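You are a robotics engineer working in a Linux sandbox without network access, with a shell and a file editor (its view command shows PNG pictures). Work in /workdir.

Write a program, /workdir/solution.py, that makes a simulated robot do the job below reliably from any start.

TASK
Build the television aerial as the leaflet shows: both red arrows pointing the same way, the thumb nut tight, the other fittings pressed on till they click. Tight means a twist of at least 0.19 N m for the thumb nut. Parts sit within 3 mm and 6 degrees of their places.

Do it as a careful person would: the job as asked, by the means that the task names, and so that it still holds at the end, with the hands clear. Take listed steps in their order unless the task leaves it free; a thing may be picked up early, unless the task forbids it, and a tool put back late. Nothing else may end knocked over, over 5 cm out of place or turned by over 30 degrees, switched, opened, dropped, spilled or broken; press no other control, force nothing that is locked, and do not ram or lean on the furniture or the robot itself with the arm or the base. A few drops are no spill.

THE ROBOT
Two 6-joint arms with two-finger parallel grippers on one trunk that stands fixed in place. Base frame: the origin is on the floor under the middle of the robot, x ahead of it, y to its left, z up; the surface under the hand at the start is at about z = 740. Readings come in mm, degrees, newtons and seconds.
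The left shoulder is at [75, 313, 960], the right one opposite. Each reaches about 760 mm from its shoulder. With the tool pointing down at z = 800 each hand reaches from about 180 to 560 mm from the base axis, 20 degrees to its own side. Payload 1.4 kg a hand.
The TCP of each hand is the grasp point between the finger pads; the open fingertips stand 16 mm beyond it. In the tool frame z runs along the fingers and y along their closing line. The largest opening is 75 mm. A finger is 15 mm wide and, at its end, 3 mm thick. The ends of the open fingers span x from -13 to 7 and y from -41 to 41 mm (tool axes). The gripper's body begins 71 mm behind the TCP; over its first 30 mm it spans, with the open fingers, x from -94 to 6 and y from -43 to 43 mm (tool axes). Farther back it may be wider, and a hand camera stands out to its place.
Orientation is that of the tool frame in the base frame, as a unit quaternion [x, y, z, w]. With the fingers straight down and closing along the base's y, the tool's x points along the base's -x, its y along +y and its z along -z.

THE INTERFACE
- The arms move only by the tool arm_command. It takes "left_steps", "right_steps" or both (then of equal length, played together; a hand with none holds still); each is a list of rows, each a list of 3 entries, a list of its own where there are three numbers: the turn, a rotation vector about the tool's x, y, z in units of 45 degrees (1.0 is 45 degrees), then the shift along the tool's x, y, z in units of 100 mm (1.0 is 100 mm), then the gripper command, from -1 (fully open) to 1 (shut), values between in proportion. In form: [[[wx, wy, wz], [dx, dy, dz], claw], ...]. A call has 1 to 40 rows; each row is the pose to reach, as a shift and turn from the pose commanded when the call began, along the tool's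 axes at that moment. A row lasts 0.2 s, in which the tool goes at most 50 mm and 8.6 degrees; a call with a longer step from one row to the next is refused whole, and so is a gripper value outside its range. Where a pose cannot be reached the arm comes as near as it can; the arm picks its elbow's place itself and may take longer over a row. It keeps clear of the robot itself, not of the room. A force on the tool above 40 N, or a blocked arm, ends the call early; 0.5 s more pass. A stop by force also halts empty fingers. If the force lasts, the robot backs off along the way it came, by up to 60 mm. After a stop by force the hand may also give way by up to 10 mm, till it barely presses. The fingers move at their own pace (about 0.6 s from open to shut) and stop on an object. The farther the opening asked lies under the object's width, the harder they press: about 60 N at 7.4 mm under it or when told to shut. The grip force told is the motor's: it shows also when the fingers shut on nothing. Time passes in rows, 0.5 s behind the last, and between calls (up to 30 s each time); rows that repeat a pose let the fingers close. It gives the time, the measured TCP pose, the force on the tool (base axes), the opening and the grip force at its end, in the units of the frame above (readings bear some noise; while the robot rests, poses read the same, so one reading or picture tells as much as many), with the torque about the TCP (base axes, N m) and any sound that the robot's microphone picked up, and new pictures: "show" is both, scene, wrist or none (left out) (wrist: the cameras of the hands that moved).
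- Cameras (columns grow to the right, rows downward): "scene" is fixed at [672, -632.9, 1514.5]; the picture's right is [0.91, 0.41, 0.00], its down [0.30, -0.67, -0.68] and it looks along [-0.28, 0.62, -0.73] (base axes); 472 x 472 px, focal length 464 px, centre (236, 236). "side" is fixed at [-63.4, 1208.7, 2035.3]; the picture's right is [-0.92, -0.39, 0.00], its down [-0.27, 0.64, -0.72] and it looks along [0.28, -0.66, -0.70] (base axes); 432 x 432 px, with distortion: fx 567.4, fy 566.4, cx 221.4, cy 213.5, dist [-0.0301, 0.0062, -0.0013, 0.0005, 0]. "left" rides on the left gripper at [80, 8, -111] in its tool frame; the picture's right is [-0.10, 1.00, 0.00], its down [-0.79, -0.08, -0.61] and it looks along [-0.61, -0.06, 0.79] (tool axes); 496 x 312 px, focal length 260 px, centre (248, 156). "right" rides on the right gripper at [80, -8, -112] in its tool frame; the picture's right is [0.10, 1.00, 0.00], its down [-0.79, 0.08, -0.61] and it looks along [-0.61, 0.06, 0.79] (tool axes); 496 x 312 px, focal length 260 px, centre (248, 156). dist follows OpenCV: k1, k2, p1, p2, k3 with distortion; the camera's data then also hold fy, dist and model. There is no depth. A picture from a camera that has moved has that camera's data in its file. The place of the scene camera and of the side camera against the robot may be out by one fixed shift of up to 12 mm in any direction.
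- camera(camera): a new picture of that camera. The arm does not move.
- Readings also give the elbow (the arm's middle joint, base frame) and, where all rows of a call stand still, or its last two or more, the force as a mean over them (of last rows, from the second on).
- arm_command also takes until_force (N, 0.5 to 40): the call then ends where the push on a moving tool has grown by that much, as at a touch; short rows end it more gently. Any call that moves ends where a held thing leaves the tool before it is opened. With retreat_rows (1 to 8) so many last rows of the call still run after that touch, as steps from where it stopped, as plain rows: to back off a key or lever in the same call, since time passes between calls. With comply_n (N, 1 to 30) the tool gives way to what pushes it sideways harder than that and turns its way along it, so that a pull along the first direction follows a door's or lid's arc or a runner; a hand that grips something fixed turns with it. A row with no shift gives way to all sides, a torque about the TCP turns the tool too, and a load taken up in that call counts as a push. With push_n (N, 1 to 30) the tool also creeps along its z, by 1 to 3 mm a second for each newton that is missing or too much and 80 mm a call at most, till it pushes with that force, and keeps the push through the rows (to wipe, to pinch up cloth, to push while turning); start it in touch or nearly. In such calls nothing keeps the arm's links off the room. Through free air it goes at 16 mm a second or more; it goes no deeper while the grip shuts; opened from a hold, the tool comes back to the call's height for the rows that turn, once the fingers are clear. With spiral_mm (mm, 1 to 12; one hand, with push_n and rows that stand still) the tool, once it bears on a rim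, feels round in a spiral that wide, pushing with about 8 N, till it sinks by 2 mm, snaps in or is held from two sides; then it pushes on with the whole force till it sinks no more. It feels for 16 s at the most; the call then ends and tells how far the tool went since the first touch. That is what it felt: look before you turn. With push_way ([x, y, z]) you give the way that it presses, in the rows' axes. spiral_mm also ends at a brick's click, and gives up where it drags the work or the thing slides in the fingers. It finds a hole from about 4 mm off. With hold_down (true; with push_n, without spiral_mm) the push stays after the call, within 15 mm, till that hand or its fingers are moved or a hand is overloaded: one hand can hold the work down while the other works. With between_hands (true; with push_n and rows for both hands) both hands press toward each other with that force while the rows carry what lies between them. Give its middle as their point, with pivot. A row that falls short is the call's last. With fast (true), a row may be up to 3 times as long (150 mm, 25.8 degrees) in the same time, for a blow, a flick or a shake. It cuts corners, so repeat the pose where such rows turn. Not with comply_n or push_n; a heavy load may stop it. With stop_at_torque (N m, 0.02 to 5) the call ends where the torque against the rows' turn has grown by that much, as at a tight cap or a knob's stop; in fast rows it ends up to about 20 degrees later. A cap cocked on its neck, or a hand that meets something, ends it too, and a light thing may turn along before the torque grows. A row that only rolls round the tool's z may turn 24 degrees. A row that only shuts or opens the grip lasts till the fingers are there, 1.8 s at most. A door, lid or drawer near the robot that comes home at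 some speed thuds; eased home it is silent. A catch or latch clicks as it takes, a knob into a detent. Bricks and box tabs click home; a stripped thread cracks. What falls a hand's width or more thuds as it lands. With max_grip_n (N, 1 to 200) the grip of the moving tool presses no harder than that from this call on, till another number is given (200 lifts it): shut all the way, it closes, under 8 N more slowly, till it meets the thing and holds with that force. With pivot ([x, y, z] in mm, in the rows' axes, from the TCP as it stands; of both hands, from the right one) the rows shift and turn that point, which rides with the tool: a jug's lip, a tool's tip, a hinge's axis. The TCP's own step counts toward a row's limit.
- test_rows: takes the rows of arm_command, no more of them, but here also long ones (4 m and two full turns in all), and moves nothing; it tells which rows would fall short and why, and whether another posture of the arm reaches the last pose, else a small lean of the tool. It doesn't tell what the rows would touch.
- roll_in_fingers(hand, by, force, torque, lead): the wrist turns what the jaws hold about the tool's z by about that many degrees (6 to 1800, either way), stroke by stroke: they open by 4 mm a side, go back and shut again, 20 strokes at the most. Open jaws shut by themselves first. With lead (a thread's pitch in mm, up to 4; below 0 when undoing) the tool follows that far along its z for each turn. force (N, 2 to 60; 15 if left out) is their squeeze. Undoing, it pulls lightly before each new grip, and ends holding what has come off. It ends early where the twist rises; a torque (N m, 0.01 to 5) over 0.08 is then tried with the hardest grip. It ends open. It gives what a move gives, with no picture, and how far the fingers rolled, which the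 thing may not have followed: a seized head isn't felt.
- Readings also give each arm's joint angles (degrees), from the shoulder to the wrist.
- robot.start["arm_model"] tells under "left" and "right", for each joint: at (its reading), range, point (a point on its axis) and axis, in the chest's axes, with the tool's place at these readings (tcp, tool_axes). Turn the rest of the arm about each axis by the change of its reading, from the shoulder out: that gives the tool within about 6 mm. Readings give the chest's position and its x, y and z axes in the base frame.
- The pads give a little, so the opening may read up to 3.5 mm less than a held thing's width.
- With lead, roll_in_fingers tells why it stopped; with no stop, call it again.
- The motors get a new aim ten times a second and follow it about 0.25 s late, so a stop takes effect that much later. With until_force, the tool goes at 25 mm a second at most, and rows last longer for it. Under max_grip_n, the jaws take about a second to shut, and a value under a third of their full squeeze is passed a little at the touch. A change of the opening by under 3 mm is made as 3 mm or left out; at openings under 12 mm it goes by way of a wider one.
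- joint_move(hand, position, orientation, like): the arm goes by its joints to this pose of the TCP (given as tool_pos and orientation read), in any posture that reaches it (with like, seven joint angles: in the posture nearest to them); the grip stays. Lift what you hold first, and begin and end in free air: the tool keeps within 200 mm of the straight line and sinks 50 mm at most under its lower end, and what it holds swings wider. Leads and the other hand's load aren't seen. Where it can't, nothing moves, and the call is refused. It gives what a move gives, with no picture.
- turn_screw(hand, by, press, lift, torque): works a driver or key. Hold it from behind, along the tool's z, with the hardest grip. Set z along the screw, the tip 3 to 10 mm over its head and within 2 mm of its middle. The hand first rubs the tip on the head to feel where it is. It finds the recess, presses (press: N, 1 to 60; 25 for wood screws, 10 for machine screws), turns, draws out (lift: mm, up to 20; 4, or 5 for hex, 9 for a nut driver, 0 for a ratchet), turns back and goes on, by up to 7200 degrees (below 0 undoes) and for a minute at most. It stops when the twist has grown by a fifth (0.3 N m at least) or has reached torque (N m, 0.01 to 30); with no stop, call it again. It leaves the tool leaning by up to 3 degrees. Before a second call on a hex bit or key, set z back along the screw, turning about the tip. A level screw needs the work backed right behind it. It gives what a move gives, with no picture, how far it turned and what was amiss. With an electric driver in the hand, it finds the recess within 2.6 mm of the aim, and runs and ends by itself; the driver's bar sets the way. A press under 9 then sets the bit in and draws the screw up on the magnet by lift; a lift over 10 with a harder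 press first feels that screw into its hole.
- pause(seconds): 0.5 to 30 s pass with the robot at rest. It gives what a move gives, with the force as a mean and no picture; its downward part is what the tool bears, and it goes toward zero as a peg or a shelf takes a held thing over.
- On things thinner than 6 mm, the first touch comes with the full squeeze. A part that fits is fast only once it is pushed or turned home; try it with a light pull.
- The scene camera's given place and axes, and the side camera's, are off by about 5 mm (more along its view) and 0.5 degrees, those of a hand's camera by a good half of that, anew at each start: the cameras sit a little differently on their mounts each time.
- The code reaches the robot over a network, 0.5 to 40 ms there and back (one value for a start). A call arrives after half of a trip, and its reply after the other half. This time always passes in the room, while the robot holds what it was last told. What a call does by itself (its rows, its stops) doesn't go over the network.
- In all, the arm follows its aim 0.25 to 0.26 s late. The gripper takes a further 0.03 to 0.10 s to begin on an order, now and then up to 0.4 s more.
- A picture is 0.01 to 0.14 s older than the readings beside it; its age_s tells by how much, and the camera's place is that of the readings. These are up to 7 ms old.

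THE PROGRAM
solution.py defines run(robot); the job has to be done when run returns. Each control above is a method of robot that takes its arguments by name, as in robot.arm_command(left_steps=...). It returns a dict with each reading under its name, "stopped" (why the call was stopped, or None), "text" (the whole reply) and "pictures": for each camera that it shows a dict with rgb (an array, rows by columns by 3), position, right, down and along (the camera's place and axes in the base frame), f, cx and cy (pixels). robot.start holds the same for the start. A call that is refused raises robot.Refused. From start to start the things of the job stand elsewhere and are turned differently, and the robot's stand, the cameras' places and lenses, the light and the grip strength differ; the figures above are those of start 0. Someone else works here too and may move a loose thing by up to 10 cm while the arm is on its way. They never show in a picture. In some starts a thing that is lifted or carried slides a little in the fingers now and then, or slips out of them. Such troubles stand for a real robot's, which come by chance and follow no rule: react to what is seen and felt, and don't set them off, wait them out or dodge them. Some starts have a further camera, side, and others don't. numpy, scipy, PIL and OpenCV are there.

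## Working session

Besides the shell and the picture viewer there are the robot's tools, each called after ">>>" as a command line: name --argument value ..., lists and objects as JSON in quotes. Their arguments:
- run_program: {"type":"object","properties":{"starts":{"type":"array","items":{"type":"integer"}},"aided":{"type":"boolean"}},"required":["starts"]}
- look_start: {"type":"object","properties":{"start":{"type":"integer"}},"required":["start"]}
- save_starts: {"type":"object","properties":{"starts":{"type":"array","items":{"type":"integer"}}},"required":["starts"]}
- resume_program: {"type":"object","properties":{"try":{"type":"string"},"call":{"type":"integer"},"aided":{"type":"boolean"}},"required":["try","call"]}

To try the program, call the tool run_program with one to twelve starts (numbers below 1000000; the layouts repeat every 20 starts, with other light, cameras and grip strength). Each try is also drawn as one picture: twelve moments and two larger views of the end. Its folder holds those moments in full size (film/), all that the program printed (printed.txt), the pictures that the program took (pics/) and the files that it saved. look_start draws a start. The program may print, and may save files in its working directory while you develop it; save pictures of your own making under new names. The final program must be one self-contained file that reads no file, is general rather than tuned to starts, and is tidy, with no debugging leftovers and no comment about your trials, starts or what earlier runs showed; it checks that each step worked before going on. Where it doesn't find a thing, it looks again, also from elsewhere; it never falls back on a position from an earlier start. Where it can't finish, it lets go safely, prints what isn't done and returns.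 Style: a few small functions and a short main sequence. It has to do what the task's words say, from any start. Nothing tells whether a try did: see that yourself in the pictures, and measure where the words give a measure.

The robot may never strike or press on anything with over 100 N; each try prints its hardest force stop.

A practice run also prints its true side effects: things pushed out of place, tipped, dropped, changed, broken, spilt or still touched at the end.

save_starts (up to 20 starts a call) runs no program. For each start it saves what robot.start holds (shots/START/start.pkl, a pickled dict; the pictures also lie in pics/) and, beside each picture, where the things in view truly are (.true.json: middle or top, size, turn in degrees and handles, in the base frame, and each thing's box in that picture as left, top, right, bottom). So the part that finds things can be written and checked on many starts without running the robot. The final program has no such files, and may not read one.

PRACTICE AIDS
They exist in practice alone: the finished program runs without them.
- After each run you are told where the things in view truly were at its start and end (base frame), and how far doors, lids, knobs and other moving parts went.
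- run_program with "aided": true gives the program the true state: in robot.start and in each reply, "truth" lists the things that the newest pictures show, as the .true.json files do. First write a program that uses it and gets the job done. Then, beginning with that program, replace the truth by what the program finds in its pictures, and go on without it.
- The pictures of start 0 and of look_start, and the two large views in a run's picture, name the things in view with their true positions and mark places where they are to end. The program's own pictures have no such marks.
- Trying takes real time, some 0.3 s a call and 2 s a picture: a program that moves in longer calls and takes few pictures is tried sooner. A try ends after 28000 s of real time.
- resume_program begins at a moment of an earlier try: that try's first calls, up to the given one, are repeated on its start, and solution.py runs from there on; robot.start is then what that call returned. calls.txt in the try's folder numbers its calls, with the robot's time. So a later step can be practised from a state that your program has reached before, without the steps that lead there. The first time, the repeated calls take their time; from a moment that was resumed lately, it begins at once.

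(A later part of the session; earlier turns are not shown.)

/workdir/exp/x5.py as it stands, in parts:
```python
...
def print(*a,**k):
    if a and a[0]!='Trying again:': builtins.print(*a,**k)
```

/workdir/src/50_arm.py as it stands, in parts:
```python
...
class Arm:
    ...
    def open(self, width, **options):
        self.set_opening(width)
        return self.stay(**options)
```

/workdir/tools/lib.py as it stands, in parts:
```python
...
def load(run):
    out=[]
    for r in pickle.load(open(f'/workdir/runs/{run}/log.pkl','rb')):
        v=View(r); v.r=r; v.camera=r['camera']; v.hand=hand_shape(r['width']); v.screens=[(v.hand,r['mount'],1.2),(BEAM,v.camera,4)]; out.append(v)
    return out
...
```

View /workdir/exp/ends071.png

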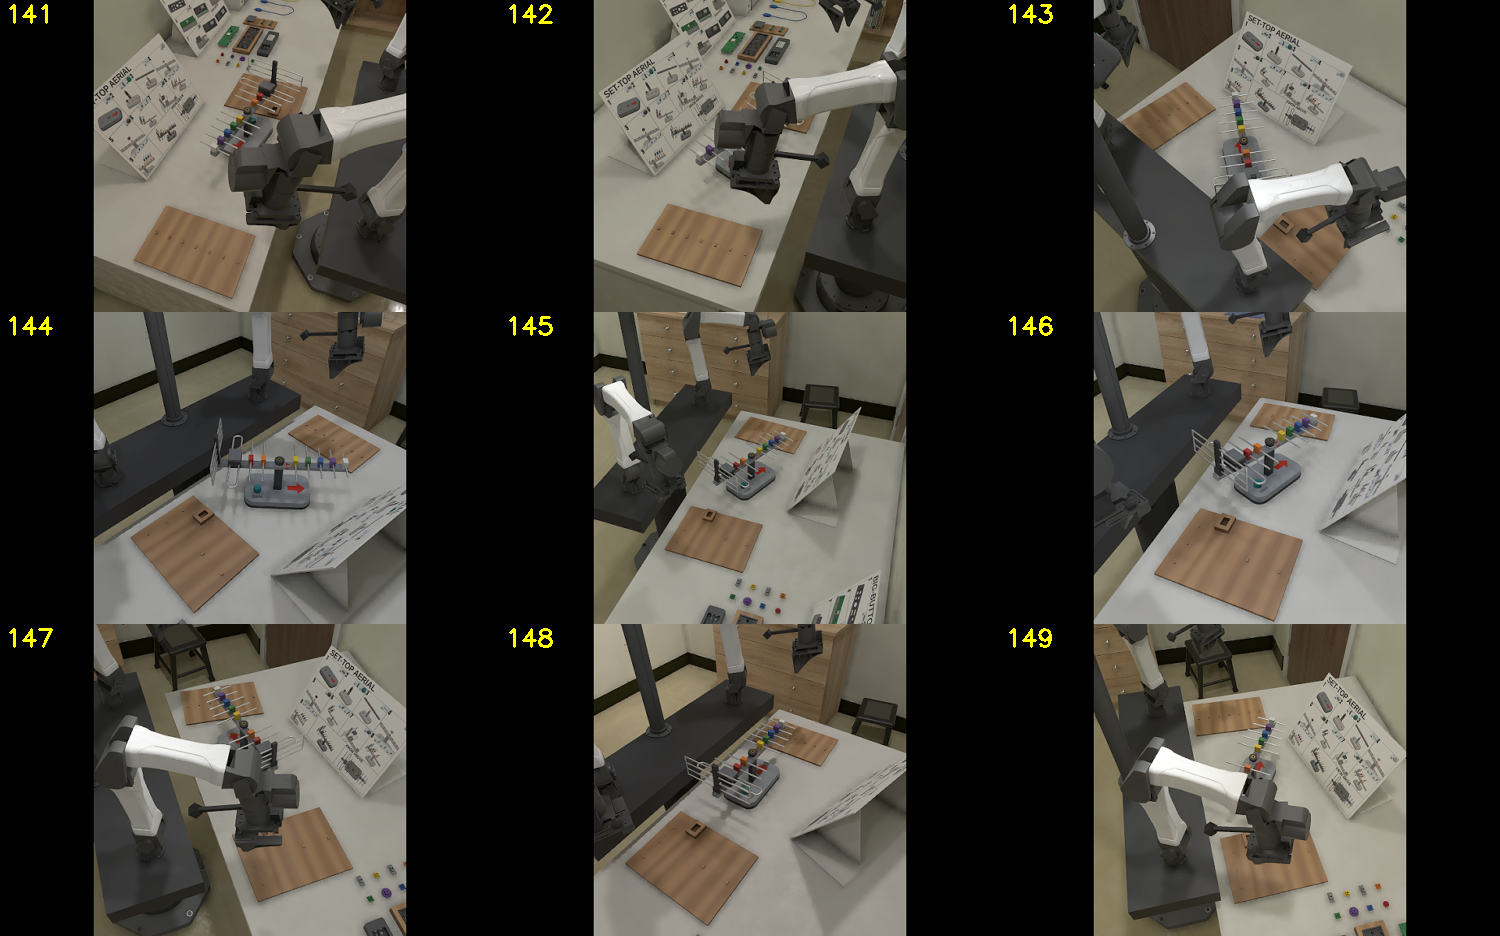

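>>> run_program --starts '[150,151,152,153,154,155,156,157,158,159]'

```text
start 150: the program ran to its end; ended at 1104 s after 497 calls; force stops 0; side effects: none; picture: runs/072_start150/film.png
truly, at the start (base frame, mm): aerial foot middle [360.0, -71.0, 759.0], turned 80.0 degrees; aerial boom middle [216.0, 19.0, 749.0], turned -82.0 degrees; thick washer middle [307.0, -312.0, 750.0], turned 25.0 degrees; aerial mast middle [280.0, -248.0, 815.0], turned -90.0 degrees; gain knob middle [219.0, -321.0, 756.0], turned -83.0 degrees; thumb nut middle [221.0, -268.0, 755.0], turned 36.0 degrees; reflector grid middle [455.0, -328.0, 797.0], turned 0.0 degrees; loop dipole middle [375.0, -328.0, 760.0], turned 0.0 degrees; dipole lid middle [316.0, -369.0, 754.0], turned -67.0 degrees; director rod middle [285.0, 332.0, 760.0], turned -2.0 degrees; director rod middle [411.0, 327.0, 760.0], turned -2.0 degrees; director rod middle [243.0, 333.0, 760.0], turned -2.0 degrees; director rod middle [369.0, 328.0, 760.0], turned -2.0 degrees; director rod middle [201.0, 335.0, 760.0], turned -2.0 degrees; director rod middle [327.0, 330.0, 760.0], turned -2.0 degrees; director rod middle [491.0, 377.0, 748.0], turned -20.0 degrees
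truly, at the end (base frame, mm): aerial foot middle [357.0, 38.0, 759.0], turned 65.0 degrees; aerial boom middle [358.0, 40.0, 868.0], turned 65.0 degrees; thick washer middle [357.0, 38.0, 873.0], turned 147.0 degrees; aerial mast middle [357.0, 38.0, 815.0], turned -115.0 degrees; gain knob middle [344.0, -24.0, 776.0], turned -91.0 degrees; thumb nut middle [357.0, 38.0, 882.0], turned 68.0 degrees; reflector grid middle [281.0, -123.0, 919.0], turned 65.0 degrees; loop dipole middle [302.0, -78.0, 882.0], turned 64.0 degrees; dipole lid middle [302.0, -78.0, 897.0], turned 65.0 degrees; director rod middle [322.0, -36.0, 882.0], turned -115.0 degrees; director rod middle [337.0, -4.0, 882.0], turned 65.0 degrees; director rod middle [376.0, 79.0, 882.0], turned -116.0 degrees; director rod middle [391.0, 111.0, 882.0], turned 64.0 degrees; director rod middle [406.0, 143.0, 882.0], turned 65.0 degrees; director rod middle [421.0, 174.0, 882.0], turned 65.0 degrees; director rod middle [436.0, 206.0, 882.0], turned -115.0 degrees
The aerial is built.

start 151: the program ran to its end; ended at 1219 s after 588 calls; force stops 0; side effects: none; picture: runs/072_start151/film.png
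truly, at the start (base frame, mm): aerial foot middle [476.0, 138.0, 759.0], turned -88.0 degrees; aerial boom middle [339.0, 58.0, 749.0], turned -86.0 degrees; thick washer middle [378.0, -241.0, 750.0], turned 108.0 degrees; aerial mast middle [380.0, -198.0, 815.0], turned -90.0 degrees; gain knob middle [358.0, -370.0, 756.0], turned -152.0 degrees; thumb nut middle [339.0, -324.0, 755.0], turned -76.0 degrees; reflector grid middle [555.0, -278.0, 797.0], turned 0.0 degrees; loop dipole middle [475.0, -278.0, 760.0], turned 0.0 degrees; dipole lid middle [390.0, -318.0, 754.0], turned 0.0 degrees; director rod middle [388.0, 382.0, 760.0], turned 6.0 degrees; director rod middle [514.0, 395.0, 760.0], turned 6.0 degrees; director rod middle [346.0, 377.0, 760.0], turned 6.0 degrees; director rod middle [472.0, 390.0, 760.0], turned 6.0 degrees; director rod middle [305.0, 373.0, 760.0], turned 6.0 degrees; director rod middle [430.0, 386.0, 760.0], turned 6.0 degrees; director rod middle [651.0, 437.0, 747.0], turned -45.0 degrees
truly, at the end (base frame, mm): aerial foot middle [459.0, 20.0, 759.0], turned 79.0 degrees; aerial boom middle [459.0, 23.0, 868.0], turned 79.0 degrees; thick washer middle [459.0, 20.0, 873.0], turned 114.0 degrees; aerial mast middle [459.0, 20.0, 815.0], turned 79.0 degrees; gain knob middle [461.0, -44.0, 776.0], turned 153.0 degrees; thumb nut middle [459.0, 20.0, 882.0], turned -26.0 degrees; reflector grid middle [426.0, -155.0, 919.0], turned -100.0 degrees; loop dipole middle [435.0, -106.0, 882.0], turned -101.0 degrees; dipole lid middle [435.0, -106.0, 897.0], turned 79.0 degrees; director rod middle [443.0, -61.0, 882.0], turned -100.0 degrees; director rod middle [450.0, -26.0, 882.0], turned -101.0 degrees; director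 rod middle [467.0, 65.0, 882.0], turned -101.0 degrees; director rod middle [473.0, 99.0, 882.0], turned 80.0 degrees; director rod middle [480.0, 134.0, 882.0], turned 80.0 degrees; director rod middle [486.0, 168.0, 882.0], turned -101.0 degrees; director rod middle [493.0, 203.0, 882.0], turned 80.0 degrees
Trying again: the boom has slipped
The aerial is built.

start 152: the program ran to its end; ended at 1206 s after 582 calls; force stops 0; side effects: none; picture: runs/072_start152/film.png
truly, at the start (base frame, mm): aerial foot middle [452.0, 12.0, 759.0], turned 57.0 degrees; aerial boom middle [263.0, 53.0, 749.0], turned -90.0 degrees; thick washer middle [286.0, -279.0, 750.0], turned 88.0 degrees; aerial mast middle [314.0, -192.0, 815.0], turned -91.0 degrees; gain knob middle [325.0, -374.0, 756.0], turned 153.0 degrees; thumb nut middle [343.0, -248.0, 755.0], turned -1.0 degrees; reflector grid middle [487.0, -276.0, 797.0], turned -1.0 degrees; loop dipole middle [407.0, -274.0, 760.0], turned -1.0 degrees; dipole lid middle [350.0, -311.0, 754.0], turned 85.0 degrees; director rod middle [319.0, 384.0, 760.0], turned -3.0 degrees; director rod middle [445.0, 377.0, 760.0], turned -3.0 degrees; director rod middle [277.0, 386.0, 760.0], turned -3.0 degrees; director rod middle [403.0, 379.0, 760.0], turned -3.0 degrees; director rod middle [235.0, 388.0, 760.0], turned -3.0 degrees; director rod middle [361.0, 382.0, 760.0], turned -3.0 degrees; director rod middle [506.0, 390.0, 755.0], turned 3.0 degrees
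truly, at the end (base frame, mm): aerial foot middle [400.0, 14.0, 759.0], turned 68.0 degrees; aerial boom middle [401.0, 17.0, 868.0], turned 68.0 degrees; thick washer middle [399.0, 13.0, 873.0], turned 114.0 degrees; aerial mast middle [400.0, 14.0, 815.0], turned 68.0 degrees; gain knob middle [390.0, -49.0, 776.0], turned 86.0 degrees; thumb nut middle [400.0, 14.0, 882.0], turned 134.0 degrees; reflector grid middle [334.0, -152.0, 919.0], turned -112.0 degrees; loop dipole middle [352.0, -105.0, 882.0], turned -112.0 degrees; dipole lid middle [352.0, -105.0, 897.0], turned -112.0 degrees; director rod middle [369.0, -62.0, 882.0], turned -111.0 degrees; director rod middle [383.0, -29.0, 882.0], turned -111.0 degrees; director rod middle [416.0, 57.0, 882.0], turned -111.0 degrees; director rod middle [429.0, 89.0, 882.0], turned -112.0 degrees; director rod middle [442.0, 122.0, 882.0], turned -112.0 degrees; director rod middle [455.0, 154.0, 882.0], turned -112.0 degrees; director rod middle [468.0, 187.0, 882.0], turned -111.0 degrees
Trying again: the lid isn't home
The aerial is built.

start 153: the program ran to its end; ended at 1504 s after 665 calls; force stops 0; side effects: none; picture: runs/072_start153/film.png
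truly, at the start (base frame, mm): aerial foot middle [510.0, -6.0, 759.0], turned 57.0 degrees; aerial boom middle [304.0, -61.0, 749.0], turned -88.0 degrees; thick washer middle [379.0, -395.0, 750.0], turned 71.0 degrees; aerial mast middle [395.0, -345.0, 815.0], turned -89.0 degrees; gain knob middle [306.0, -379.0, 756.0], turned 133.0 degrees; thumb nut middle [336.0, -436.0, 755.0], turned 91.0 degrees; reflector grid middle [571.0, -421.0, 797.0], turned 1.0 degrees; loop dipole middle [490.0, -478.0, 760.0], turned 17.0 degrees; dipole lid middle [407.0, -464.0, 754.0], turned 1.0 degrees; director rod middle [393.0, 249.0, 760.0], turned 0.0 degrees; director rod middle [519.0, 249.0, 760.0], turned 0.0 degrees; director rod middle [351.0, 249.0, 760.0], turned 0.0 degrees; director rod middle [477.0, 249.0, 760.0], turned 0.0 degrees; director rod middle [309.0, 250.0, 760.0], turned 0.0 degrees; director rod middle [435.0, 249.0, 760.0], turned 0.0 degrees; director rod middle [589.0, 236.0, 752.0], turned 0.0 degrees
truly, at the end (base frame, mm): aerial foot middle [451.0, 18.0, 759.0], turned 54.0 degrees; aerial boom middle [453.0, 20.0, 868.0], turned 54.0 degrees; thick washer middle [451.0, 17.0, 873.0], turned 51.0 degrees; aerial mast middle [451.0, 18.0, 815.0], turned 54.0 degrees; gain knob middle [427.0, -42.0, 776.0], turned 66.0 degrees; thumb nut middle [451.0, 17.0, 882.0], turned -126.0 degrees; reflector grid middle [348.0, -127.0, 919.0], turned 54.0 degrees; loop dipole middle [377.0, -86.0, 882.0], turned 54.0 degrees; dipole lid middle [377.0, -86.0, 897.0], turned 54.0 degrees; director rod middle [404.0, -49.0, 882.0], turned 55.0 degrees; director rod middle [425.0, -20.0, 882.0], turned 54.0 degrees; director rod middle [478.0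, 55.0, 882.0], turned 55.0 degrees; director rod middle [499.0, 83.0, 882.0], turned 54.0 degrees; director rod middle [519.0, 112.0, 882.0], turned 54.0 degrees; director rod middle [539.0, 140.0, 882.0], turned 54.0 degrees; director rod middle [560.0, 169.0, 882.0], turned 54.0 degrees
Trying again: the white isn't where it was
Trying again: the white isn't where it was
Trying again: the white isn't where it was
Trying again: the white has slipped
The aerial is built.

start 154: the program ran to its end; ended at 1578 s after 727 calls; force stops 0; side effects: none; picture: runs/072_start154/film.png
truly, at the start (base frame, mm): aerial foot middle [493.0, 110.0, 759.0], turned 110.0 degrees; aerial boom middle [328.0, 63.0, 749.0], turned -82.0 degrees; thick washer middle [326.0, -308.0, 750.0], turned -56.0 degrees; aerial mast middle [376.0, -200.0, 815.0], turned -91.0 degrees; gain knob middle [281.0, -392.0, 753.0], turned 50.0 degrees; thumb nut middle [428.0, -217.0, 755.0], turned -145.0 degrees; reflector grid middle [550.0, -283.0, 797.0], turned -1.0 degrees; loop dipole middle [493.0, -271.0, 760.0], turned 177.0 degrees; dipole lid middle [384.0, -320.0, 754.0], turned -1.0 degrees; director rod middle [399.0, 395.0, 760.0], turned -1.0 degrees; director rod middle [525.0, 393.0, 760.0], turned -1.0 degrees; director rod middle [357.0, 396.0, 760.0], turned -1.0 degrees; director rod middle [483.0, 394.0, 760.0], turned -1.0 degrees; director rod middle [315.0, 396.0, 760.0], turned -1.0 degrees; director rod middle [441.0, 394.0, 760.0], turned -1.0 degrees; director rod middle [574.0, 447.0, 755.0], turned -58.0 degrees
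truly, at the end (base frame, mm): aerial foot middle [468.0, 27.0, 759.0], turned 81.0 degrees; aerial boom middle [469.0, 30.0, 868.0], turned 81.0 degrees; thick washer middle [469.0, 27.0, 873.0], turned 115.0 degrees; aerial mast middle [468.0, 27.0, 815.0], turned -99.0 degrees; gain knob middle [473.0, -37.0, 776.0], turned 119.0 degrees; thumb nut middle [468.0, 27.0, 882.0], turned -41.0 degrees; reflector grid middle [442.0, -149.0, 919.0], turned -99.0 degrees; loop dipole middle [449.0, -100.0, 882.0], turned 82.0 degrees; dipole lid middle [449.0, -100.0, 897.0], turned 81.0 degrees; director rod middle [456.0, -54.0, 882.0], turned -99.0 degrees; director rod middle [461.0, -19.0, 882.0], turned -98.0 degrees; director rod middle [475.0, 72.0, 882.0], turned -98.0 degrees; director rod middle [480.0, 107.0, 882.0], turned -98.0 degrees; director rod middle [486.0, 141.0, 882.0], turned -98.0 degrees; director rod middle [491.0, 176.0, 882.0], turned -99.0 degrees; director rod middle [496.0, 211.0, 882.0], turned -98.0 degrees
Trying again: the reflector doesn't go in
Trying again: the white isn't where it was
The aerial is built.

start 155: the program ran to its end; ended at 592 s after 253 calls; force stops 0; side effects: none; picture: runs/072_start155/film.png
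truly, at the start (base frame, mm): aerial foot middle [563.0, 53.0, 759.0], turned 74.0 degrees; aerial boom middle [362.0, 15.0, 749.0], turned -94.0 degrees; thick washer middle [475.0, -289.0, 750.0], turned 37.0 degrees; aerial mast middle [462.0, -241.0, 815.0], turned -90.0 degrees; gain knob middle [488.0, -404.0, 756.0], turned 6.0 degrees; thumb nut middle [402.0, -331.0, 755.0], turned 90.0 degrees; reflector grid middle [637.0, -320.0, 797.0], turned 0.0 degrees; loop dipole middle [557.0, -320.0, 760.0], turned 0.0 degrees; dipole lid middle [452.0, -349.0, 754.0], turned 171.0 degrees; director rod middle [446.0, 322.0, 760.0], turned 1.0 degrees; director rod middle [646.0, 400.0, 751.0], turned 59.0 degrees; director rod middle [404.0, 321.0, 760.0], turned 1.0 degrees; director rod middle [516.0, 379.0, 755.0], turned 4.0 degrees; director rod middle [352.0, 338.0, 755.0], turned 11.0 degrees; director rod middle [488.0, 323.0, 760.0], turned 1.0 degrees; director rod middle [616.0, 280.0, 755.0], turned 15.0 degrees
truly, at the end (base frame, mm): aerial foot middle [473.0, -27.0, 759.0], turned 81.0 degrees; aerial boom middle [473.0, -24.0, 868.0], turned 80.0 degrees; thick washer middle [537.0, 14.0, 770.0], turned -70.0 degrees; aerial mast middle [473.0, -27.0, 815.0], turned -99.0 degrees; gain knob middle [477.0, -90.0, 776.0], turned -46.0 degrees; thumb nut middle [402.0, -331.0, 755.0], turned 90.0 degrees; reflector grid middle [637.0, -320.0, 797.0], turned 0.0 degrees; loop dipole middle [557.0, -320.0, 760.0], turned 0.0 degrees; dipole lid middle [452.0, -349.0, 754.0], turned 171.0 degrees; director rod middle [446.0, 322.0, 760.0], turned 1.0 degrees; director rod middle [646.0, 400.0, 751.0], turned 59.0 degrees; director rod middle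 [404.0, 321.0, 760.0], turned 1.0 degrees; director rod middle [516.0, 379.0, 755.0], turned 4.0 degrees; director rod middle [352.0, 338.0, 755.0], turned 11.0 degrees; director rod middle [488.0, 323.0, 760.0], turned 1.0 degrees; director rod middle [616.0, 280.0, 755.0], turned 15.0 degrees
Trying again: the washer isn't where it was
Trying again: no way was found to move the washer
Trying again: no way was found to move the washer
Trying again: no way was found to move the washer
Trying again: no way was found to move the washer
Trying again: no way was found to move the washer
Trying again: no way was found to move the washer
Trying again: no way was found to move the washer
Trying again: no way was found to move the washer
Trying again: no way was found to move the washer
Trying again: no way was found to move the washer
Trying again: no way was found to move the washer
Trying again: no way was found to move the washer
Trying again: no way was found to move the washer
Trying again: no way was found to move the washer
Trying again: no way was found to move the washer
Trying again: no way was found to move the washer
Trying again: no way was found to move the washer
Trying again: no way was found to move the washer
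Trying again: no way was found to move the washer
Stopped: the washer could not be put in place. Not done: washer, nut, dipole, reflector, lid, red, orange, yellow, green, blue, purple, white.

start 156: the program ran to its end; ended at 1183 s after 584 calls; force stops 0; side effects: none; picture: runs/072_start156/film.png
truly, at the start (base frame, mm): aerial foot middle [503.0, 110.0, 759.0], turned 68.0 degrees; aerial boom middle [308.0, 110.0, 749.0], turned -86.0 degrees; thick washer middle [426.0, -217.0, 750.0], turned -159.0 degrees; aerial mast middle [380.0, -148.0, 815.0], turned -90.0 degrees; gain knob middle [296.0, -215.0, 756.0], turned -123.0 degrees; thumb nut middle [360.0, -235.0, 755.0], turned -55.0 degrees; reflector grid middle [555.0, -228.0, 797.0], turned 0.0 degrees; loop dipole middle [475.0, -228.0, 760.0], turned 0.0 degrees; dipole lid middle [372.0, -292.0, 754.0], turned -92.0 degrees; director rod middle [391.0, 439.0, 760.0], turned -2.0 degrees; director rod middle [517.0, 436.0, 760.0], turned -2.0 degrees; director rod middle [349.0, 440.0, 760.0], turned -2.0 degrees; director rod middle [475.0, 437.0, 760.0], turned -2.0 degrees; director rod middle [307.0, 441.0, 760.0], turned -2.0 degrees; director rod middle [433.0, 438.0, 760.0], turned -2.0 degrees; director rod middle [596.0, 457.0, 748.0], turned 42.0 degrees
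truly, at the end (base frame, mm): aerial foot middle [437.0, 40.0, 759.0], turned 66.0 degrees; aerial boom middle [438.0, 43.0, 868.0], turned 66.0 degrees; thick washer middle [437.0, 39.0, 873.0], turned -126.0 degrees; aerial mast middle [437.0, 40.0, 815.0], turned -114.0 degrees; gain knob middle [426.0, -23.0, 776.0], turned -176.0 degrees; thumb nut middle [437.0, 40.0, 882.0], turned 103.0 degrees; reflector grid middle [365.0, -123.0, 919.0], turned 66.0 degrees; loop dipole middle [385.0, -77.0, 882.0], turned -114.0 degrees; dipole lid middle [385.0, -77.0, 897.0], turned -114.0 degrees; director rod middle [404.0, -35.0, 882.0], turned -113.0 degrees; director rod middle [418.0, -2.0, 882.0], turned -114.0 degrees; director rod middle [455.0, 82.0, 882.0], turned -114.0 degrees; director rod middle [470.0, 114.0, 882.0], turned -114.0 degrees; director rod middle [484.0, 146.0, 882.0], turned -114.0 degrees; director rod middle [498.0, 178.0, 882.0], turned -114.0 degrees; director rod middle [512.0, 211.0, 882.0], turned 66.0 degrees
The aerial is built.

start 157: the program ran to its end; ended at 1568 s after 692 calls; force stops 0; side effects: none; picture: runs/072_start157/film.png
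truly, at the start (base frame, mm): aerial foot middle [478.0, -79.0, 759.0], turned -126.0 degrees; aerial boom middle [313.0, -39.0, 749.0], turned -91.0 degrees; thick washer middle [421.0, -309.0, 750.0], turned -175.0 degrees; aerial mast middle [380.0, -298.0, 815.0], turned -90.0 degrees; gain knob middle [308.0, -288.0, 756.0], turned 116.0 degrees; thumb nut middle [400.0, -360.0, 755.0], turned 95.0 degrees; reflector grid middle [555.0, -378.0, 797.0], turned 0.0 degrees; loop dipole middle [475.0, -378.0, 760.0], turned 0.0 degrees; dipole lid middle [353.0, -438.0, 754.0], turned -152.0 degrees; director rod middle [411.0, 284.0, 760.0], turned 3.0 degrees; director rod middle [548.0, 253.0, 755.0], turned 6.0 degrees; director rod middle [371.0, 311.0, 755.0], turned 6.0 degrees; director rod middle [495.0, 288.0, 760.0], turned 3.0 degrees; director rod middle [295.0, 255.0, 751.0], turned 173.0 degrees; director rod middle [453.0, 286.0, 760.0], turned 3.0 degrees; director rod middle [578.0, 292.0, 760.0], turned 3.0 degrees
truly, at the end (base frame, mm): aerial foot middle [442.0, 45.0, 759.0], turned 64.0 degrees; aerial boom middle [443.0, 47.0, 868.0], turned 64.0 degrees; thick washer middle [442.0, 45.0, 873.0], turned -136.0 degrees; aerial mast middle [442.0, 45.0, 815.0], turned 64.0 degrees; gain knob middle [428.0, -18.0, 776.0], turned 61.0 degrees; thumb nut middle [442.0, 45.0, 882.0], turned 162.0 degrees; reflector grid middle [365.0, -116.0, 919.0], turned 64.0 degrees; loop dipole middle [386.0, -71.0, 882.0], turned 64.0 degrees; dipole lid middle [386.0, -71.0, 897.0], turned -115.0 degrees; director rod middle [406.0, -29.0, 882.0], turned 64.0 degrees; director rod middle [422.0, 3.0, 882.0], turned -116.0 degrees; director rod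 middle [462.0, 86.0, 882.0], turned 65.0 degrees; director rod middle [477.0, 118.0, 882.0], turned 64.0 degrees; director rod middle [492.0, 149.0, 882.0], turned 64.0 degrees; director rod middle [507.0, 181.0, 882.0], turned -116.0 degrees; director rod middle [523.0, 212.0, 882.0], turned 64.0 degrees
Trying again: the blue has slipped
The aerial is built.

start 158: the program ran to its end; ended at 1377 s after 626 calls; force stops 0; side effects: none; picture: runs/072_start158/film.png
truly, at the start (base frame, mm): aerial foot middle [380.0, -18.0, 759.0], turned -36.0 degrees; aerial boom middle [213.0, 18.0, 749.0], turned -94.0 degrees; thick washer middle [235.0, -388.0, 750.0], turned 91.0 degrees; aerial mast middle [285.0, -250.0, 815.0], turned -92.0 degrees; gain knob middle [423.0, -256.0, 756.0], turned -92.0 degrees; thumb nut middle [222.0, -337.0, 755.0], turned 88.0 degrees; reflector grid middle [457.0, -336.0, 797.0], turned -2.0 degrees; loop dipole middle [377.0, -333.0, 760.0], turned -2.0 degrees; dipole lid middle [316.0, -368.0, 754.0], turned 140.0 degrees; director rod middle [276.0, 349.0, 760.0], turned -3.0 degrees; director rod middle [402.0, 342.0, 760.0], turned -3.0 degrees; director rod middle [234.0, 352.0, 760.0], turned -3.0 degrees; director rod middle [360.0, 344.0, 760.0], turned -3.0 degrees; director rod middle [192.0, 354.0, 760.0], turned -3.0 degrees; director rod middle [318.0, 347.0, 760.0], turned -3.0 degrees; director rod middle [444.0, 339.0, 760.0], turned -3.0 degrees
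truly, at the end (base frame, mm): aerial foot middle [341.0, 11.0, 759.0], turned 66.0 degrees; aerial boom middle [342.0, 13.0, 867.0], turned 63.0 degrees; thick washer middle [341.0, 10.0, 872.0], turned 29.0 degrees; aerial mast middle [341.0, 11.0, 815.0], turned 66.0 degrees; gain knob middle [329.0, -52.0, 776.0], turned -11.0 degrees; thumb nut middle [341.0, 11.0, 882.0], turned -80.0 degrees; reflector grid middle [261.0, -148.0, 919.0], turned 64.0 degrees; loop dipole middle [284.0, -104.0, 882.0], turned 63.0 degrees; dipole lid middle [284.0, -104.0, 897.0], turned -116.0 degrees; director rod middle [304.0, -63.0, 882.0], turned -116.0 degrees; director rod middle [320.0, -30.0, 882.0], turned -116.0 degrees; director rod middle [361.0, 52.0, 882.0], turned -117.0 degrees; director rod middle [377.0, 83.0, 882.0], turned 64.0 degrees; director rod middle [393.0, 115.0, 882.0], turned 63.0 degrees; director rod middle [408.0, 146.0, 882.0], turned 63.0 degrees; director rod middle [424.0, 177.0, 882.0], turned 63.0 degrees
The aerial is built.

start 159: the program ran to its end; ended at 2501 s after 859 calls; force stops 0; side effects: none; picture: runs/072_start159/film.png
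truly, at the start (base frame, mm): aerial foot middle [377.0, 52.0, 759.0], turned 4.0 degrees; aerial boom middle [203.0, -40.0, 749.0], turned -85.0 degrees; thick washer middle [229.0, -344.0, 750.0], turned -172.0 degrees; aerial mast middle [280.0, -298.0, 815.0], turned -90.0 degrees; gain knob middle [186.0, -267.0, 753.0], turned 148.0 degrees; thumb nut middle [274.0, -373.0, 755.0], turned 77.0 degrees; reflector grid middle [455.0, -378.0, 797.0], turned 0.0 degrees; loop dipole middle [375.0, -378.0, 760.0], turned 0.0 degrees; dipole lid middle [323.0, -377.0, 754.0], turned -178.0 degrees; director rod middle [294.0, 281.0, 760.0], turned -5.0 degrees; director rod middle [419.0, 269.0, 760.0], turned -5.0 degrees; director rod middle [252.0, 285.0, 760.0], turned -5.0 degrees; director rod middle [377.0, 273.0, 760.0], turned -5.0 degrees; director rod middle [195.0, 316.0, 755.0], turned 179.0 degrees; director rod middle [337.0, 253.0, 755.0], turned 167.0 degrees; director rod middle [461.0, 265.0, 760.0], turned -5.0 degrees
truly, at the end (base frame, mm): aerial foot middle [403.0, -8.0, 759.0], turned 54.0 degrees; aerial boom middle [404.0, -6.0, 868.0], turned 53.0 degrees; thick washer middle [402.0, -8.0, 873.0], turned 151.0 degrees; aerial mast middle [403.0, -8.0, 815.0], turned 53.0 degrees; gain knob middle [378.0, -67.0, 776.0], turned -40.0 degrees; thumb nut middle [403.0, -8.0, 882.0], turned 130.0 degrees; reflector grid middle [294.0, -150.0, 919.0], turned 53.0 degrees; loop dipole middle [325.0, -110.0, 882.0], turned 52.0 degrees; dipole lid middle [325.0, -110.0, 897.0], turned -128.0 degrees; director rod middle [353.0, -73.0, 882.0], turned -127.0 degrees; director rod middle [374.0, -45.0, 882.0], turned 53.0 degrees; director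 rod middle [430.0, 29.0, 882.0], turned 53.0 degrees; director rod middle [451.0, 57.0, 882.0], turned -127.0 degrees; director rod middle [486.0, 96.0, 877.0], turned 53.0 degrees; director rod middle [337.0, 253.0, 755.0], turned 167.0 degrees; director rod middle [461.0, 265.0, 760.0], turned -5.0 degrees
Trying again: the fingers have missed the blue
Trying again: the blue isn't where it was
Trying again: the blue was not found
Trying again: the blue was not found
Trying again: the blue was not found
Trying again: the blue was not found
Trying again: the blue was not found
Stopped: the blue could not be put in place. Not done: blue, purple, white.
```

```bash
cd /workdir; python3 - <<'E'
import json,glob,numpy as np
for s,lo,hi in ((155,140,230),(159,560,640)):
    fs=sorted(f for f in glob.glob(f'runs/072_start{s}/pics/*.png') if lo<=int(f.split('/')[-1][:3])<=hi)
    print(s,' '.join('%s%s'%(f.split('/')[-1][:5],np.round(json.load(open(f[:-4]+'.json'))['position']).astype(int).tolist()) for f in fs).replace(', ',','))
E
```

```text
155 140_r[405,-407,903] 141_r[415,-25,929] 142_r[414,-21,907] 154_r[410,-17,932] 155_r[351,12,1061] 156_r[154,134,975] 159_l[387,99,917] 160_l[388,95,889] 166_l[386,96,896] 167_l[326,90,896] 172_l[325,92,918] 173_l[339,70,1053] 176_r[275,60,880] 177_r[287,62,850] 182_r[290,63,856] 184_r[436,-131,1000] 185_r[462,-134,986] 190_r[462,-134,973] 199_r[459,-148,994] 200_r[428,-302,919] 201_r[471,-232,928] 202_r[474,-229,902] 207_r[471,-226,917] 209_r[473,-225,927] 211_r[492,-34,1063] 212_r[494,-33,1050] 224_r[480,-24,1078] 225_r[465,-16,1055] 226_r[505,-137,1000] 229_r[513,-176,1036] 230_r[539,-212,909]
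159 569_l[483,90,1051] 601_l[481,89,1046] 628_l[480,90,1052]
```

```bash
cd /workdir && cat src/80_plan.py; sed -n 125,215p src/30_parts.py
```

```text
# ---------------------------------------------------------------- planning a move

BACK_OFF = 45
LEG = 60
TIPS, REST_OF_HAND = [0, 3], [1, 2, 4, 5, 6, 7, 8, 9]


def strain(arm, G, pressing=False):
    """A price for tool poses that are slanted or near the joints' limits, or in which the wrist is too soft to press."""
    Q = arm.solve(G)
    spare, slant = arm.leeway(Q), np.degrees(np.arccos(np.clip(-G[..., 2, 2], -1, 1)))
    price = np.maximum(0, 22 - spare) * 1.5 + np.maximum(0, 60 - Q[..., 2]) / 2 + slant ** 2 / 150
    if pressing:
        azimuth, pitch = np.radians([Q[..., 0], Q[..., 1:4].sum(-1)])
        outward = np.stack([np.cos(azimuth), np.sin(azimuth)], -1)
        lever = norm(G[..., :2, :3] @ TCP[:3, 3] + 74 * outward * np.sin(pitch)[..., None])
        price += np.minimum(np.maximum(0, lever - 70) ** 2 / 60, 3 * LEG)
    return np.where(spare < 6, np.inf, price)


def fitting(world, arm, G, width, boxes, rise):
    """The price of the hand's want of room in a pose, and the opening that suits there."""
    Q = arm.solve(np.array([G, G @ shift(0, 0, -BACK_OFF), shift(0, 0, rise) @ G]))
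    if arm.leeway(Q).min() < 4:
        return np.inf, None
    blind = hidden(BEAM.solids, apply(G @ shift(0, 0, -16), arm.mount[:3, 3]), apply(G, [PAD]), 8)[0]
    options = [(np.inf, None)]
    for spare in (16, 11, 7):
        hand = hand_bodies(width, spare)
        tips = separation(apply(G, hand[TIPS]), boxes)
        sides = min(separation(apply(G @ shift(0, 0, -4), hand[TIPS]), boxes), tips + 4)
        room = min(world.room(arm, q, hand[REST_OF_HAND], boxes) for q in Q)
        if tips > -1.5 and sides > .5 and room > 2.5:
            price = 5 * max(0, 4 - sides) + 2 * max(0, 14 - room) + 6 * max(0, 8 - room) + 1.5 * (16 - spare)
            options.append((price + 25 * blind, width + spare))
        if options[-1][0] < 7 + 25 * blind or room < -4 or tips < -5:
            break
    return min(options, key=lambda option: option[0])


class Floor:
    """A map of how far each place of the table is from the things on it and from its bounds."""

    def __init__(self, world, boxes, margin=(0, 0)):
        self.low = world.area[0] - 40
        self.points = grid(self.low, world.area[1] + 120)
        inside = (self.points[..., :2] > world.area[0]) & (self.points[..., :2] < world.area[1] + margin)
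        free = inside.all(-1).astype('u1')
        for box in boxes:
            cv2.fillConvexPoly(free, cv2.convexHull(np.rint((box[:, 1::-1] - self.low[::-1]) / CELL).astype('i4')), 0)
        self.map = cv2.distanceTransform(free, cv2.DIST_L2, 5) * CELL - CELL / 2

    def room(self, points):
        k = np.clip(np.rint((points[..., :2] - self.low) / CELL).astype(int), 0, np.subtract(self.map.shape, 1))
        return self.map[k[..., 0], k[..., 1]]


def free_spots(world, part):
    """Places, well apart, where the table or a board is flat and free."""
    boxes = world.boxes([other for other in world.known() if other is not part])
    low = boxes[:, :, 2].max(1) < BOARD + 6
    floor = Floor(world, boxes[~low])
    floor.points[..., 2] = world.ground(floor.points)
    size = min(norm((part.body - part.middle)[0, :2]), 25) + 12
    rough = cv2.morphologyEx(floor.points[..., 2], cv2.MORPH_GRADIENT, np.ones((2 * int(size / CELL) + 1,) * 2)) > 1
    rough |= Floor(world, boxes[low & (boxes[:, :, 2].min(1) > TABLE + 4)]).map < size
    reach = np.min([np.abs(norm(floor.points[..., :2] - shoulder(hand)[:2]) - 330) for hand in SIDE], 0)
    score = np.minimum(floor.map, 70) - reach / 6 - norm(floor.points - world.middle(part)) / 20
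    score[rough | (floor.map < size)] = -np.inf
    for _ in range(16):
        spot = floor.points[np.unravel_index(score.argmax(), score.shape)]
        if score.max() > -np.inf:
            yield spot
        score[norm(floor.points - spot) < 55] = -np.inf


def waystations(world, part, anyhow=False):
    """Poses in which a part may be set down to be taken anew. An upright part stays upright, unless any pose will do."""
    upright = world.where(part)[2, 2]
    rests = part.rests[:1] if upright > .9 and not anyhow else part.rests
    if part.name == 'boom':
        rests = part.rests[:1 if upright > -.4 else 3]
    return [shift(spot) @ turn(Z, yaw) @ rest for spot in free_spots(world, part) for rest in rests
            for yaw in range(0, 360 // len(part.turns) if abs(rest[2, 2]) > .9 else 360, 30)]


def farther_out(world, part):
    """Free poses that a part can be dragged to, a little farther from the robot."""
    boxes = as_boxes(world.boxes([other for other in world.known() if other is not part]))
    poses = [shift(*part.pose[:2, 3] + (x, y), TABLE) @ turn(Z, yaw_of(part.pose) + yaw)
             for yaw in (0, -4, 4) for y in (0, -15, 15) for x in range(16, 41, 6)]
    return [pose for pose in poses if separation(apply(pose, part.shape.boxes), boxes) > 8]


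class Leg:
    """One move of a part: the arm, its grip, the openings at both ends and the pose that the part is left in."""

    def __init__(self, arm, grip, width, openings, source, target, settled):
        self.arm, self.grip, self.width, self.openings = arm, grip, width, openings
        self.source, self.target, self.settled = source, target, settled


class Planner:
    """Finds the cheapest moves that take a part from the first of some poses to the second by way of the
    others, or aside to any of these. Prices are kept for taking and leaving, by pose, arm, turn of the part and grip.
    They hold the arm's strain at first; the room for the hand is added where it matters."""

    def __init__(self, world, part, poses, aside=False, makeshifts=()):
        self.world, self.part, self.openings, self.free = world, part, {}, {0, 1}
        self.goals = np.arange(len(poses)) > 1 if aside else np.arange(len(poses)) == 1
        self.boxes = [world.obstacles(arm, [part]) for arm in world.arms]
        own, held = as_boxes(part.shape.boxes), part.holder in world.arms
        self.ways = [(inv(part.pose), part.leg.width, 0)] if held else []
        self.ways += [way for way in [*part.ways, *makeshifts]
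                      if separation(apply(way[0], hand_bodies(way[1], 7)[REST_OF_HAND]), own) > 1]
        self.grips = np.array([way[0] for way in self.ways])
        tips, axis = np.array([0, part.tip, -part.tip] if part.tip else [0]), X if part.arrow else Y
        self.options = np.array([M @ shift(part.middle) @ turn(axis, tip) @ shift(-part.middle)
                                 for tip in tips for M in part.turns])
        self.poses = np.array(poses)[:, None] @ self.options
        lowest = (self.poses[:, :, 2, :3] @ part.body.T).min(-1) + self.poses[:, :, 2, 3]
        self.poses[2:, len(part.turns):, 2, 3] += (lowest[:, :1] - lowest)[2:, len(part.turns):]
        prices = np.array([self.strains(k) for k in range(len(poses))])
        tipped = np.repeat(tips != 0, len(part.turns))[:, None]
        self.prices = np.array([np.where(tipped, np.inf, prices), prices + 15 * tipped])
        self.prices[1, 0] = self.prices[0, 1] = np.inf
        self.prices[1, [part.tip > 30 and pose[2, 2] < .9 for pose in poses], :, len(part.turns):] = np.inf
        self.prices[1, 1, :, len(part.turns):] = self.prices[1, 1, ..., [way[1] < 6 for way in self.ways]] = np.inf
        self.prices[1, 1, ..., [.1 < abs(way[0][2, 1]) < .5 for way in self.ways]] += 2 * LEG
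        if held:
            taking = (0, 0, world.arms.index(part.holder), 0, 0)
            self.prices[0, 0] = np.inf
            self.prices[taking], self.openings[taking] = 0, None

    def strains(self, pose):
        """Prices by arm, turn and grip at one pose; the hand's poses in moves that have failed cost more."""
        G = self.poses[pose, :, None] @ self.grips
        clear = (G[..., 2, :3] @ hand_bodies(30)[[2, 6, 9], :].reshape(-1, 3).T).min(-1) + G[..., 2, 3] > TABLE + 3
        prices = np.full((len(self.world.arms),) + clear.shape, np.inf)
        for k, arm in enumerate(self.world.arms):
            prices[k, clear] = strain(arm, G[clear], pose == 1 and self.part.catch)
            for F in [end @ leg.grip for leg in self.part.failures if leg.arm is arm for end in (leg.source, leg.target)]:
                prices[k] += 30 * np.exp(-(((G - F) * (2, 2, 2, .02)) ** 2).sum((-1, -2)))
        if pose == 1 and self.part.name == 'nut':
            prices += np.where(self.grips[:, 2, 2] < -.75, 500 / ((prices < np.inf).sum(1, keepdims=True) + 1e-3), np.inf)
        return prices

    def cheapest(self):
        """The cheapest moves by the prices as they stand, as indices of their takings and leavings."""
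        take, leave = self.prices.min(3)
        take = take + [way[2] + LEG for way in self.ways]
        onward = [np.where(self.goals, 0, np.inf)]
        for _ in range(4):
            held = (leave + onward[-1][:, None, None]).min(0)
            onward.append(np.minimum(onward[0], (take + held).min((1, 2))))
        pose, steps = 0, []
        while not self.goals[pose] and onward[-1][pose] < np.inf:
            onward.pop()
            ends = leave + onward[-1][:, None, None]
            arm, way = np.unravel_index((take[pose] + ends.min(0)).argmin(), take[pose].shape)
            for side, pose in enumerate((pose, ends[:, arm, way].argmin())):
                steps.append((side, pose, arm, self.prices[side, pose, arm, :, way].argmin(), way))
        return steps

    def check(self, step):
        _, pose, arm, option, way = step
        if pose not in self.free:
            self.free.add(pose)
            if any(separation(apply(self.poses[pose, 0], self.part.shape.boxes) + up * Z, self.boxes[arm]) < need
                   for up, need in ((1.5, 1), (25, 6), (55, 10))):
                self.prices[:, pose] = np.inf
                return
        price, self.openings[step] = fitting(self.world, self.world.arms[arm], self.poses[pose, option] @ self.grips[way],
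                                             self.ways[way][1], self.boxes[arm], 20 + self.part.depth * (pose < 2))
        self.prices[step] += price

    def solve(self):
        """The first of the cheapest moves and the price of them all."""
        for _ in range(2500):
            steps = self.cheapest()
            if not steps:
                break
            open_steps = [step for step in steps if step not in self.openings]
            if open_steps:
                self.check(min(open_steps, key=lambda step: step[1]))
                continue
            (_, _, arm, turned, way), (_, pose, _, option, _) = steps[:2]
            back = inv(self.options[turned])
            return (Leg(self.world.arms[arm], self.options[turned] @ self.grips[way], self.ways[way][1],
                        [self.openings[step] for step in steps[:2]], self.poses[0, 0], self.poses[pose, option] @ back,
                        None if pose == 1 else self.poses[pose, option % len(self.part.turns)] @ back),
                    sum(self.prices[step] + (self.ways[step[4]][2] + LEG) / 2 for step in steps))
        return None, np.inf


def plan(world, part):
    """The next move of a part on the way to its seat, if there is one, and the price of the whole way."""
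    ends = [world.where(part), world.where(part.base) @ part.seat]
    leg, price = Planner(world, part, ends).solve()
    if price > 2 * LEG and part.name == 'boom' and not part.holder and part.pose[2, 2] > .99:
        dragged = Planner(world, part, ends + farther_out(world, part), makeshifts=by_the_studs()).solve()
        if dragged[1] < price:
            return dragged
    if price > 2 * LEG + 20 and part.holder is not part.base:
        poses, bars = ends + waystations(world, part), by_the_bars(part, ends[0])
        leg, price = min((leg, price), Planner(world, part, poses).solve(), key=lambda plan: plan[1])
        if leg is None and bars:
            return Planner(world, part, poses, makeshifts=bars).solve()
    return leg, price
    ways = []
    for middle, axes, half in zip(*as_boxes(apply(pose, part.shape.boxes))):
        axis, count = axes[:, half.argmax()], int(half.max() / 14) + 1
        if 1.5 < half.min() and np.median(half) < 3 and half.max() > 20 and abs(axis[2]) < .5:
            heading = turn(Z, np.degrees(np.arctan2(axis[1], axis[0]))) @ turn(Y, -np.degrees(np.arcsin(axis[2])))
            ways += [(inv(pose) @ shift(middle + along * axis) @ heading @ turn(X, lean) @ grip, *rest)
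                     for along in np.linspace(9 - half.max(), half.max() - 9, min(count, 3)) for lean in (-15, 0, 15)
                     for yaw in (0, 180) for grip, *rest in grips((0, 0, 0), yaw, 2 * half.min(), (-20, 5, 30), 60, 2)]
    return ways


def by_the_studs():
    """Ways to drag the boom by one of the studs next to its middle."""
    return [(shift(STUDS[name] * X) @ grip, width, 0) for name in ('orange', 'yellow') for yaw in (90, -90)
            for grip, width, _ in shallow(11, yaw, 5.6, (-28, -20, -12))]


def ways_to_hold(name):
    across, along, every, upright = 0, 90, range(-170, 181, 10), range(-30, 61, 10)
    if name in ROD_LENGTHS:
        corners = [a * s for a in (0, 15, 30, 39, 48, 57, 66, 114, 123, 132, 141, 150, 165) for s in (1, -1)][1:]
        return (grips((0, 0, 13), along, 14, upright) + grips((0, 0, 13), across, 20, corners, 25, 9.6)
                + by_the_ends(12, 24, (50, 56, 65, 77, 90, 103, 115, 124, 130)))
    return dict(
        boom=shallow(2.7, across, 22, range(-20, 41, 10)) + shallow(2.7, 180, 22, range(-20, 41, 10))
        + [(pointing((0, 0, 9.3 + abs(lean) / 10), yaw, pitch, lean) @ shift(-PAD), 22, 20 + 3 * abs(lean))
           for yaw in (0, 180) for pitch in (0, 12) for lean in (-14, -7, 7, 14)]
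        + [way for x in (-24, 24) for yaw in (0, 180) for way in by_the_ends(6, 12, (-15, 0, 15, 30), x, yaw, 7.5)]
        + [(shift(0, 0, 6) @ turn(X, roll) @ grip, width, 30) for roll, width, low in ((138, 24, 9), (-138, 24, 9), (180, 22, 1))
           for yaw in (0, 180) for grip, _, _ in shallow(-low, yaw, width, (-10, 5, 20))],
        mast=grips((0, 0, 92), across, 15.6, every) + grips((0, 0, 92), along, 24.6, every)
        + grips((0, 0, 96), across, 15.6, every, 12, 3) + grips((0, 0, 60), across, 15.6, every, 8)
        + grips((0, 0, 60), along, 24.6, every, 8),
        dipole=grips((0, 0, 11), along, 35.6, upright) + grips((0, 0, 3.5), across, 48, range(120, 241, 10), 30)
        + by_the_ends(11.8, 23.6, (65, 77, 90, 103, 115), short=12),
        reflector=grips((0, 0, 82), along, 9.6, upright) + grips((0, 0, 90), across, 15, upright)
        + grips((0, 0, 90), across, 15, every, 20, 2),
        lid=shallow(7, along, 35.7, range(-20, 41, 10)) + shallow(7, across, 47.8, range(-20, 41, 10))
        + grips((0, 0, 9), along, 35.7, every, 30) + grips((0, 0, 9), across, 47.8, every, 30),
        washer=shallow(.8, across, 25, (0, -8, 8, 16, 24, 32)),
        nut=grips((0, 0, 10), across, 26.3, range(-10, 31, 10)) + grips((0, 0, 9), across, 26.3, every, 20, 2)
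        + by_the_ends(7, 14, [0]),
        knob=shallow(4.5, across, 23.2, range(-30, 41, 10)) + grips((0, 0, 8), across, 23.2, every, 10, 2)
        + by_the_ends(8, 16, [0])).get(name, [])


# Colours as shares of the table's, each with the range of brightness that it is seen in.
GREY, BLACK, WOOD = ((.62, .65, .7), .25, .82), ((.15, .14, .13), 0, .3), ((.65, .48, .34), .2, .75)
PAINT = dict(red=((.81, .26, .23), .1, .8), orange=((.97, .51, .17), .15, .9), yellow=((1.05, .89, .27), .2, 1.2),
             green=((.3, .56, .29), .08, .7), blue=((.33, .45, .79), .12, .9), purple=((.45, .3, .62), .1, .8),
             white=((.94, .94, .93), .35, 1.6))


class Part:
    """A thing of the kit. Its pose is given in the frame of the arm or part that holds it, if there is one."""

    def __init__(self, name, shape, symmetry, colours, falls=(), body=0, arrow=None, tip=0, home=None):
        self.name, self.shape, self.colours, self.arrow = name, shape, colours, arrow
        self.ways, self.cues, self.tip, self.home = ways_to_hold(name), cues_of(name), tip, home
        self.turns = np.array([turn(Z, a) for a in np.arange(symmetry) * 360 / symmetry])
        self.plain = .6 if name in ('dipole', 'reflector') else .85 if name in ROD_LENGTHS else 1
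        self.body = shape.boxes[body]
        self.middle, self.top = self.body.mean(0), 17 if name == 'dipole' else shape.boxes[..., 2].max()
        self.rests = [self.resting(M) for M in (np.eye(4), *falls)]
        self.leans = [self.resting(turn(Y, angle)) for angle in (68, 112) if name in ROD_LENGTHS]
        self.pose = self.holder = self.state = self.last = self.shadow = self.leg = None
        self.fitted, self.sought, self.failures = False, False, []
        self.base, self.seat, self.depth, self.catch = None, None, 0, name not in ('boom', 'washer', 'nut')

    def resting(self, M):
        """The part turned by M, standing on z = 0 with its middle over the origin."""
        M = M @ shift(-self.middle)
        return shift(0, 0, -apply(M, self.shape.boxes)[..., 2].min()) @ M

    def flipped(self, pose, axis=Y):
        return pose @ shift(self.middle) @ turn(axis, 180) @ shift(-self.middle)

    def place(self):
        """Where the part belongs, in the frame of the foot."""
        return self.base.place() @ self.seat if self.base else np.eye(4)

    def lineage(self):
        return [self] + (self.holder.lineage() if isinstance(self.holder, Part) else [self.holder] if self.holder else [])


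def make_kit():
    SIDEWAYS, FORWARD, OVER = turn(X, 90), turn(Y, 90), turn(X, 180)
    parts = [
        Part('foot', foot_shape(), 1, [GREY, PAINT['red']], arrow=(58, 0, 28.4)),
        Part('fittings board', fittings_board_shape(), 1, [WOOD]),
        Part('rod board', rod_board_shape(), 2, [WOOD]),
```

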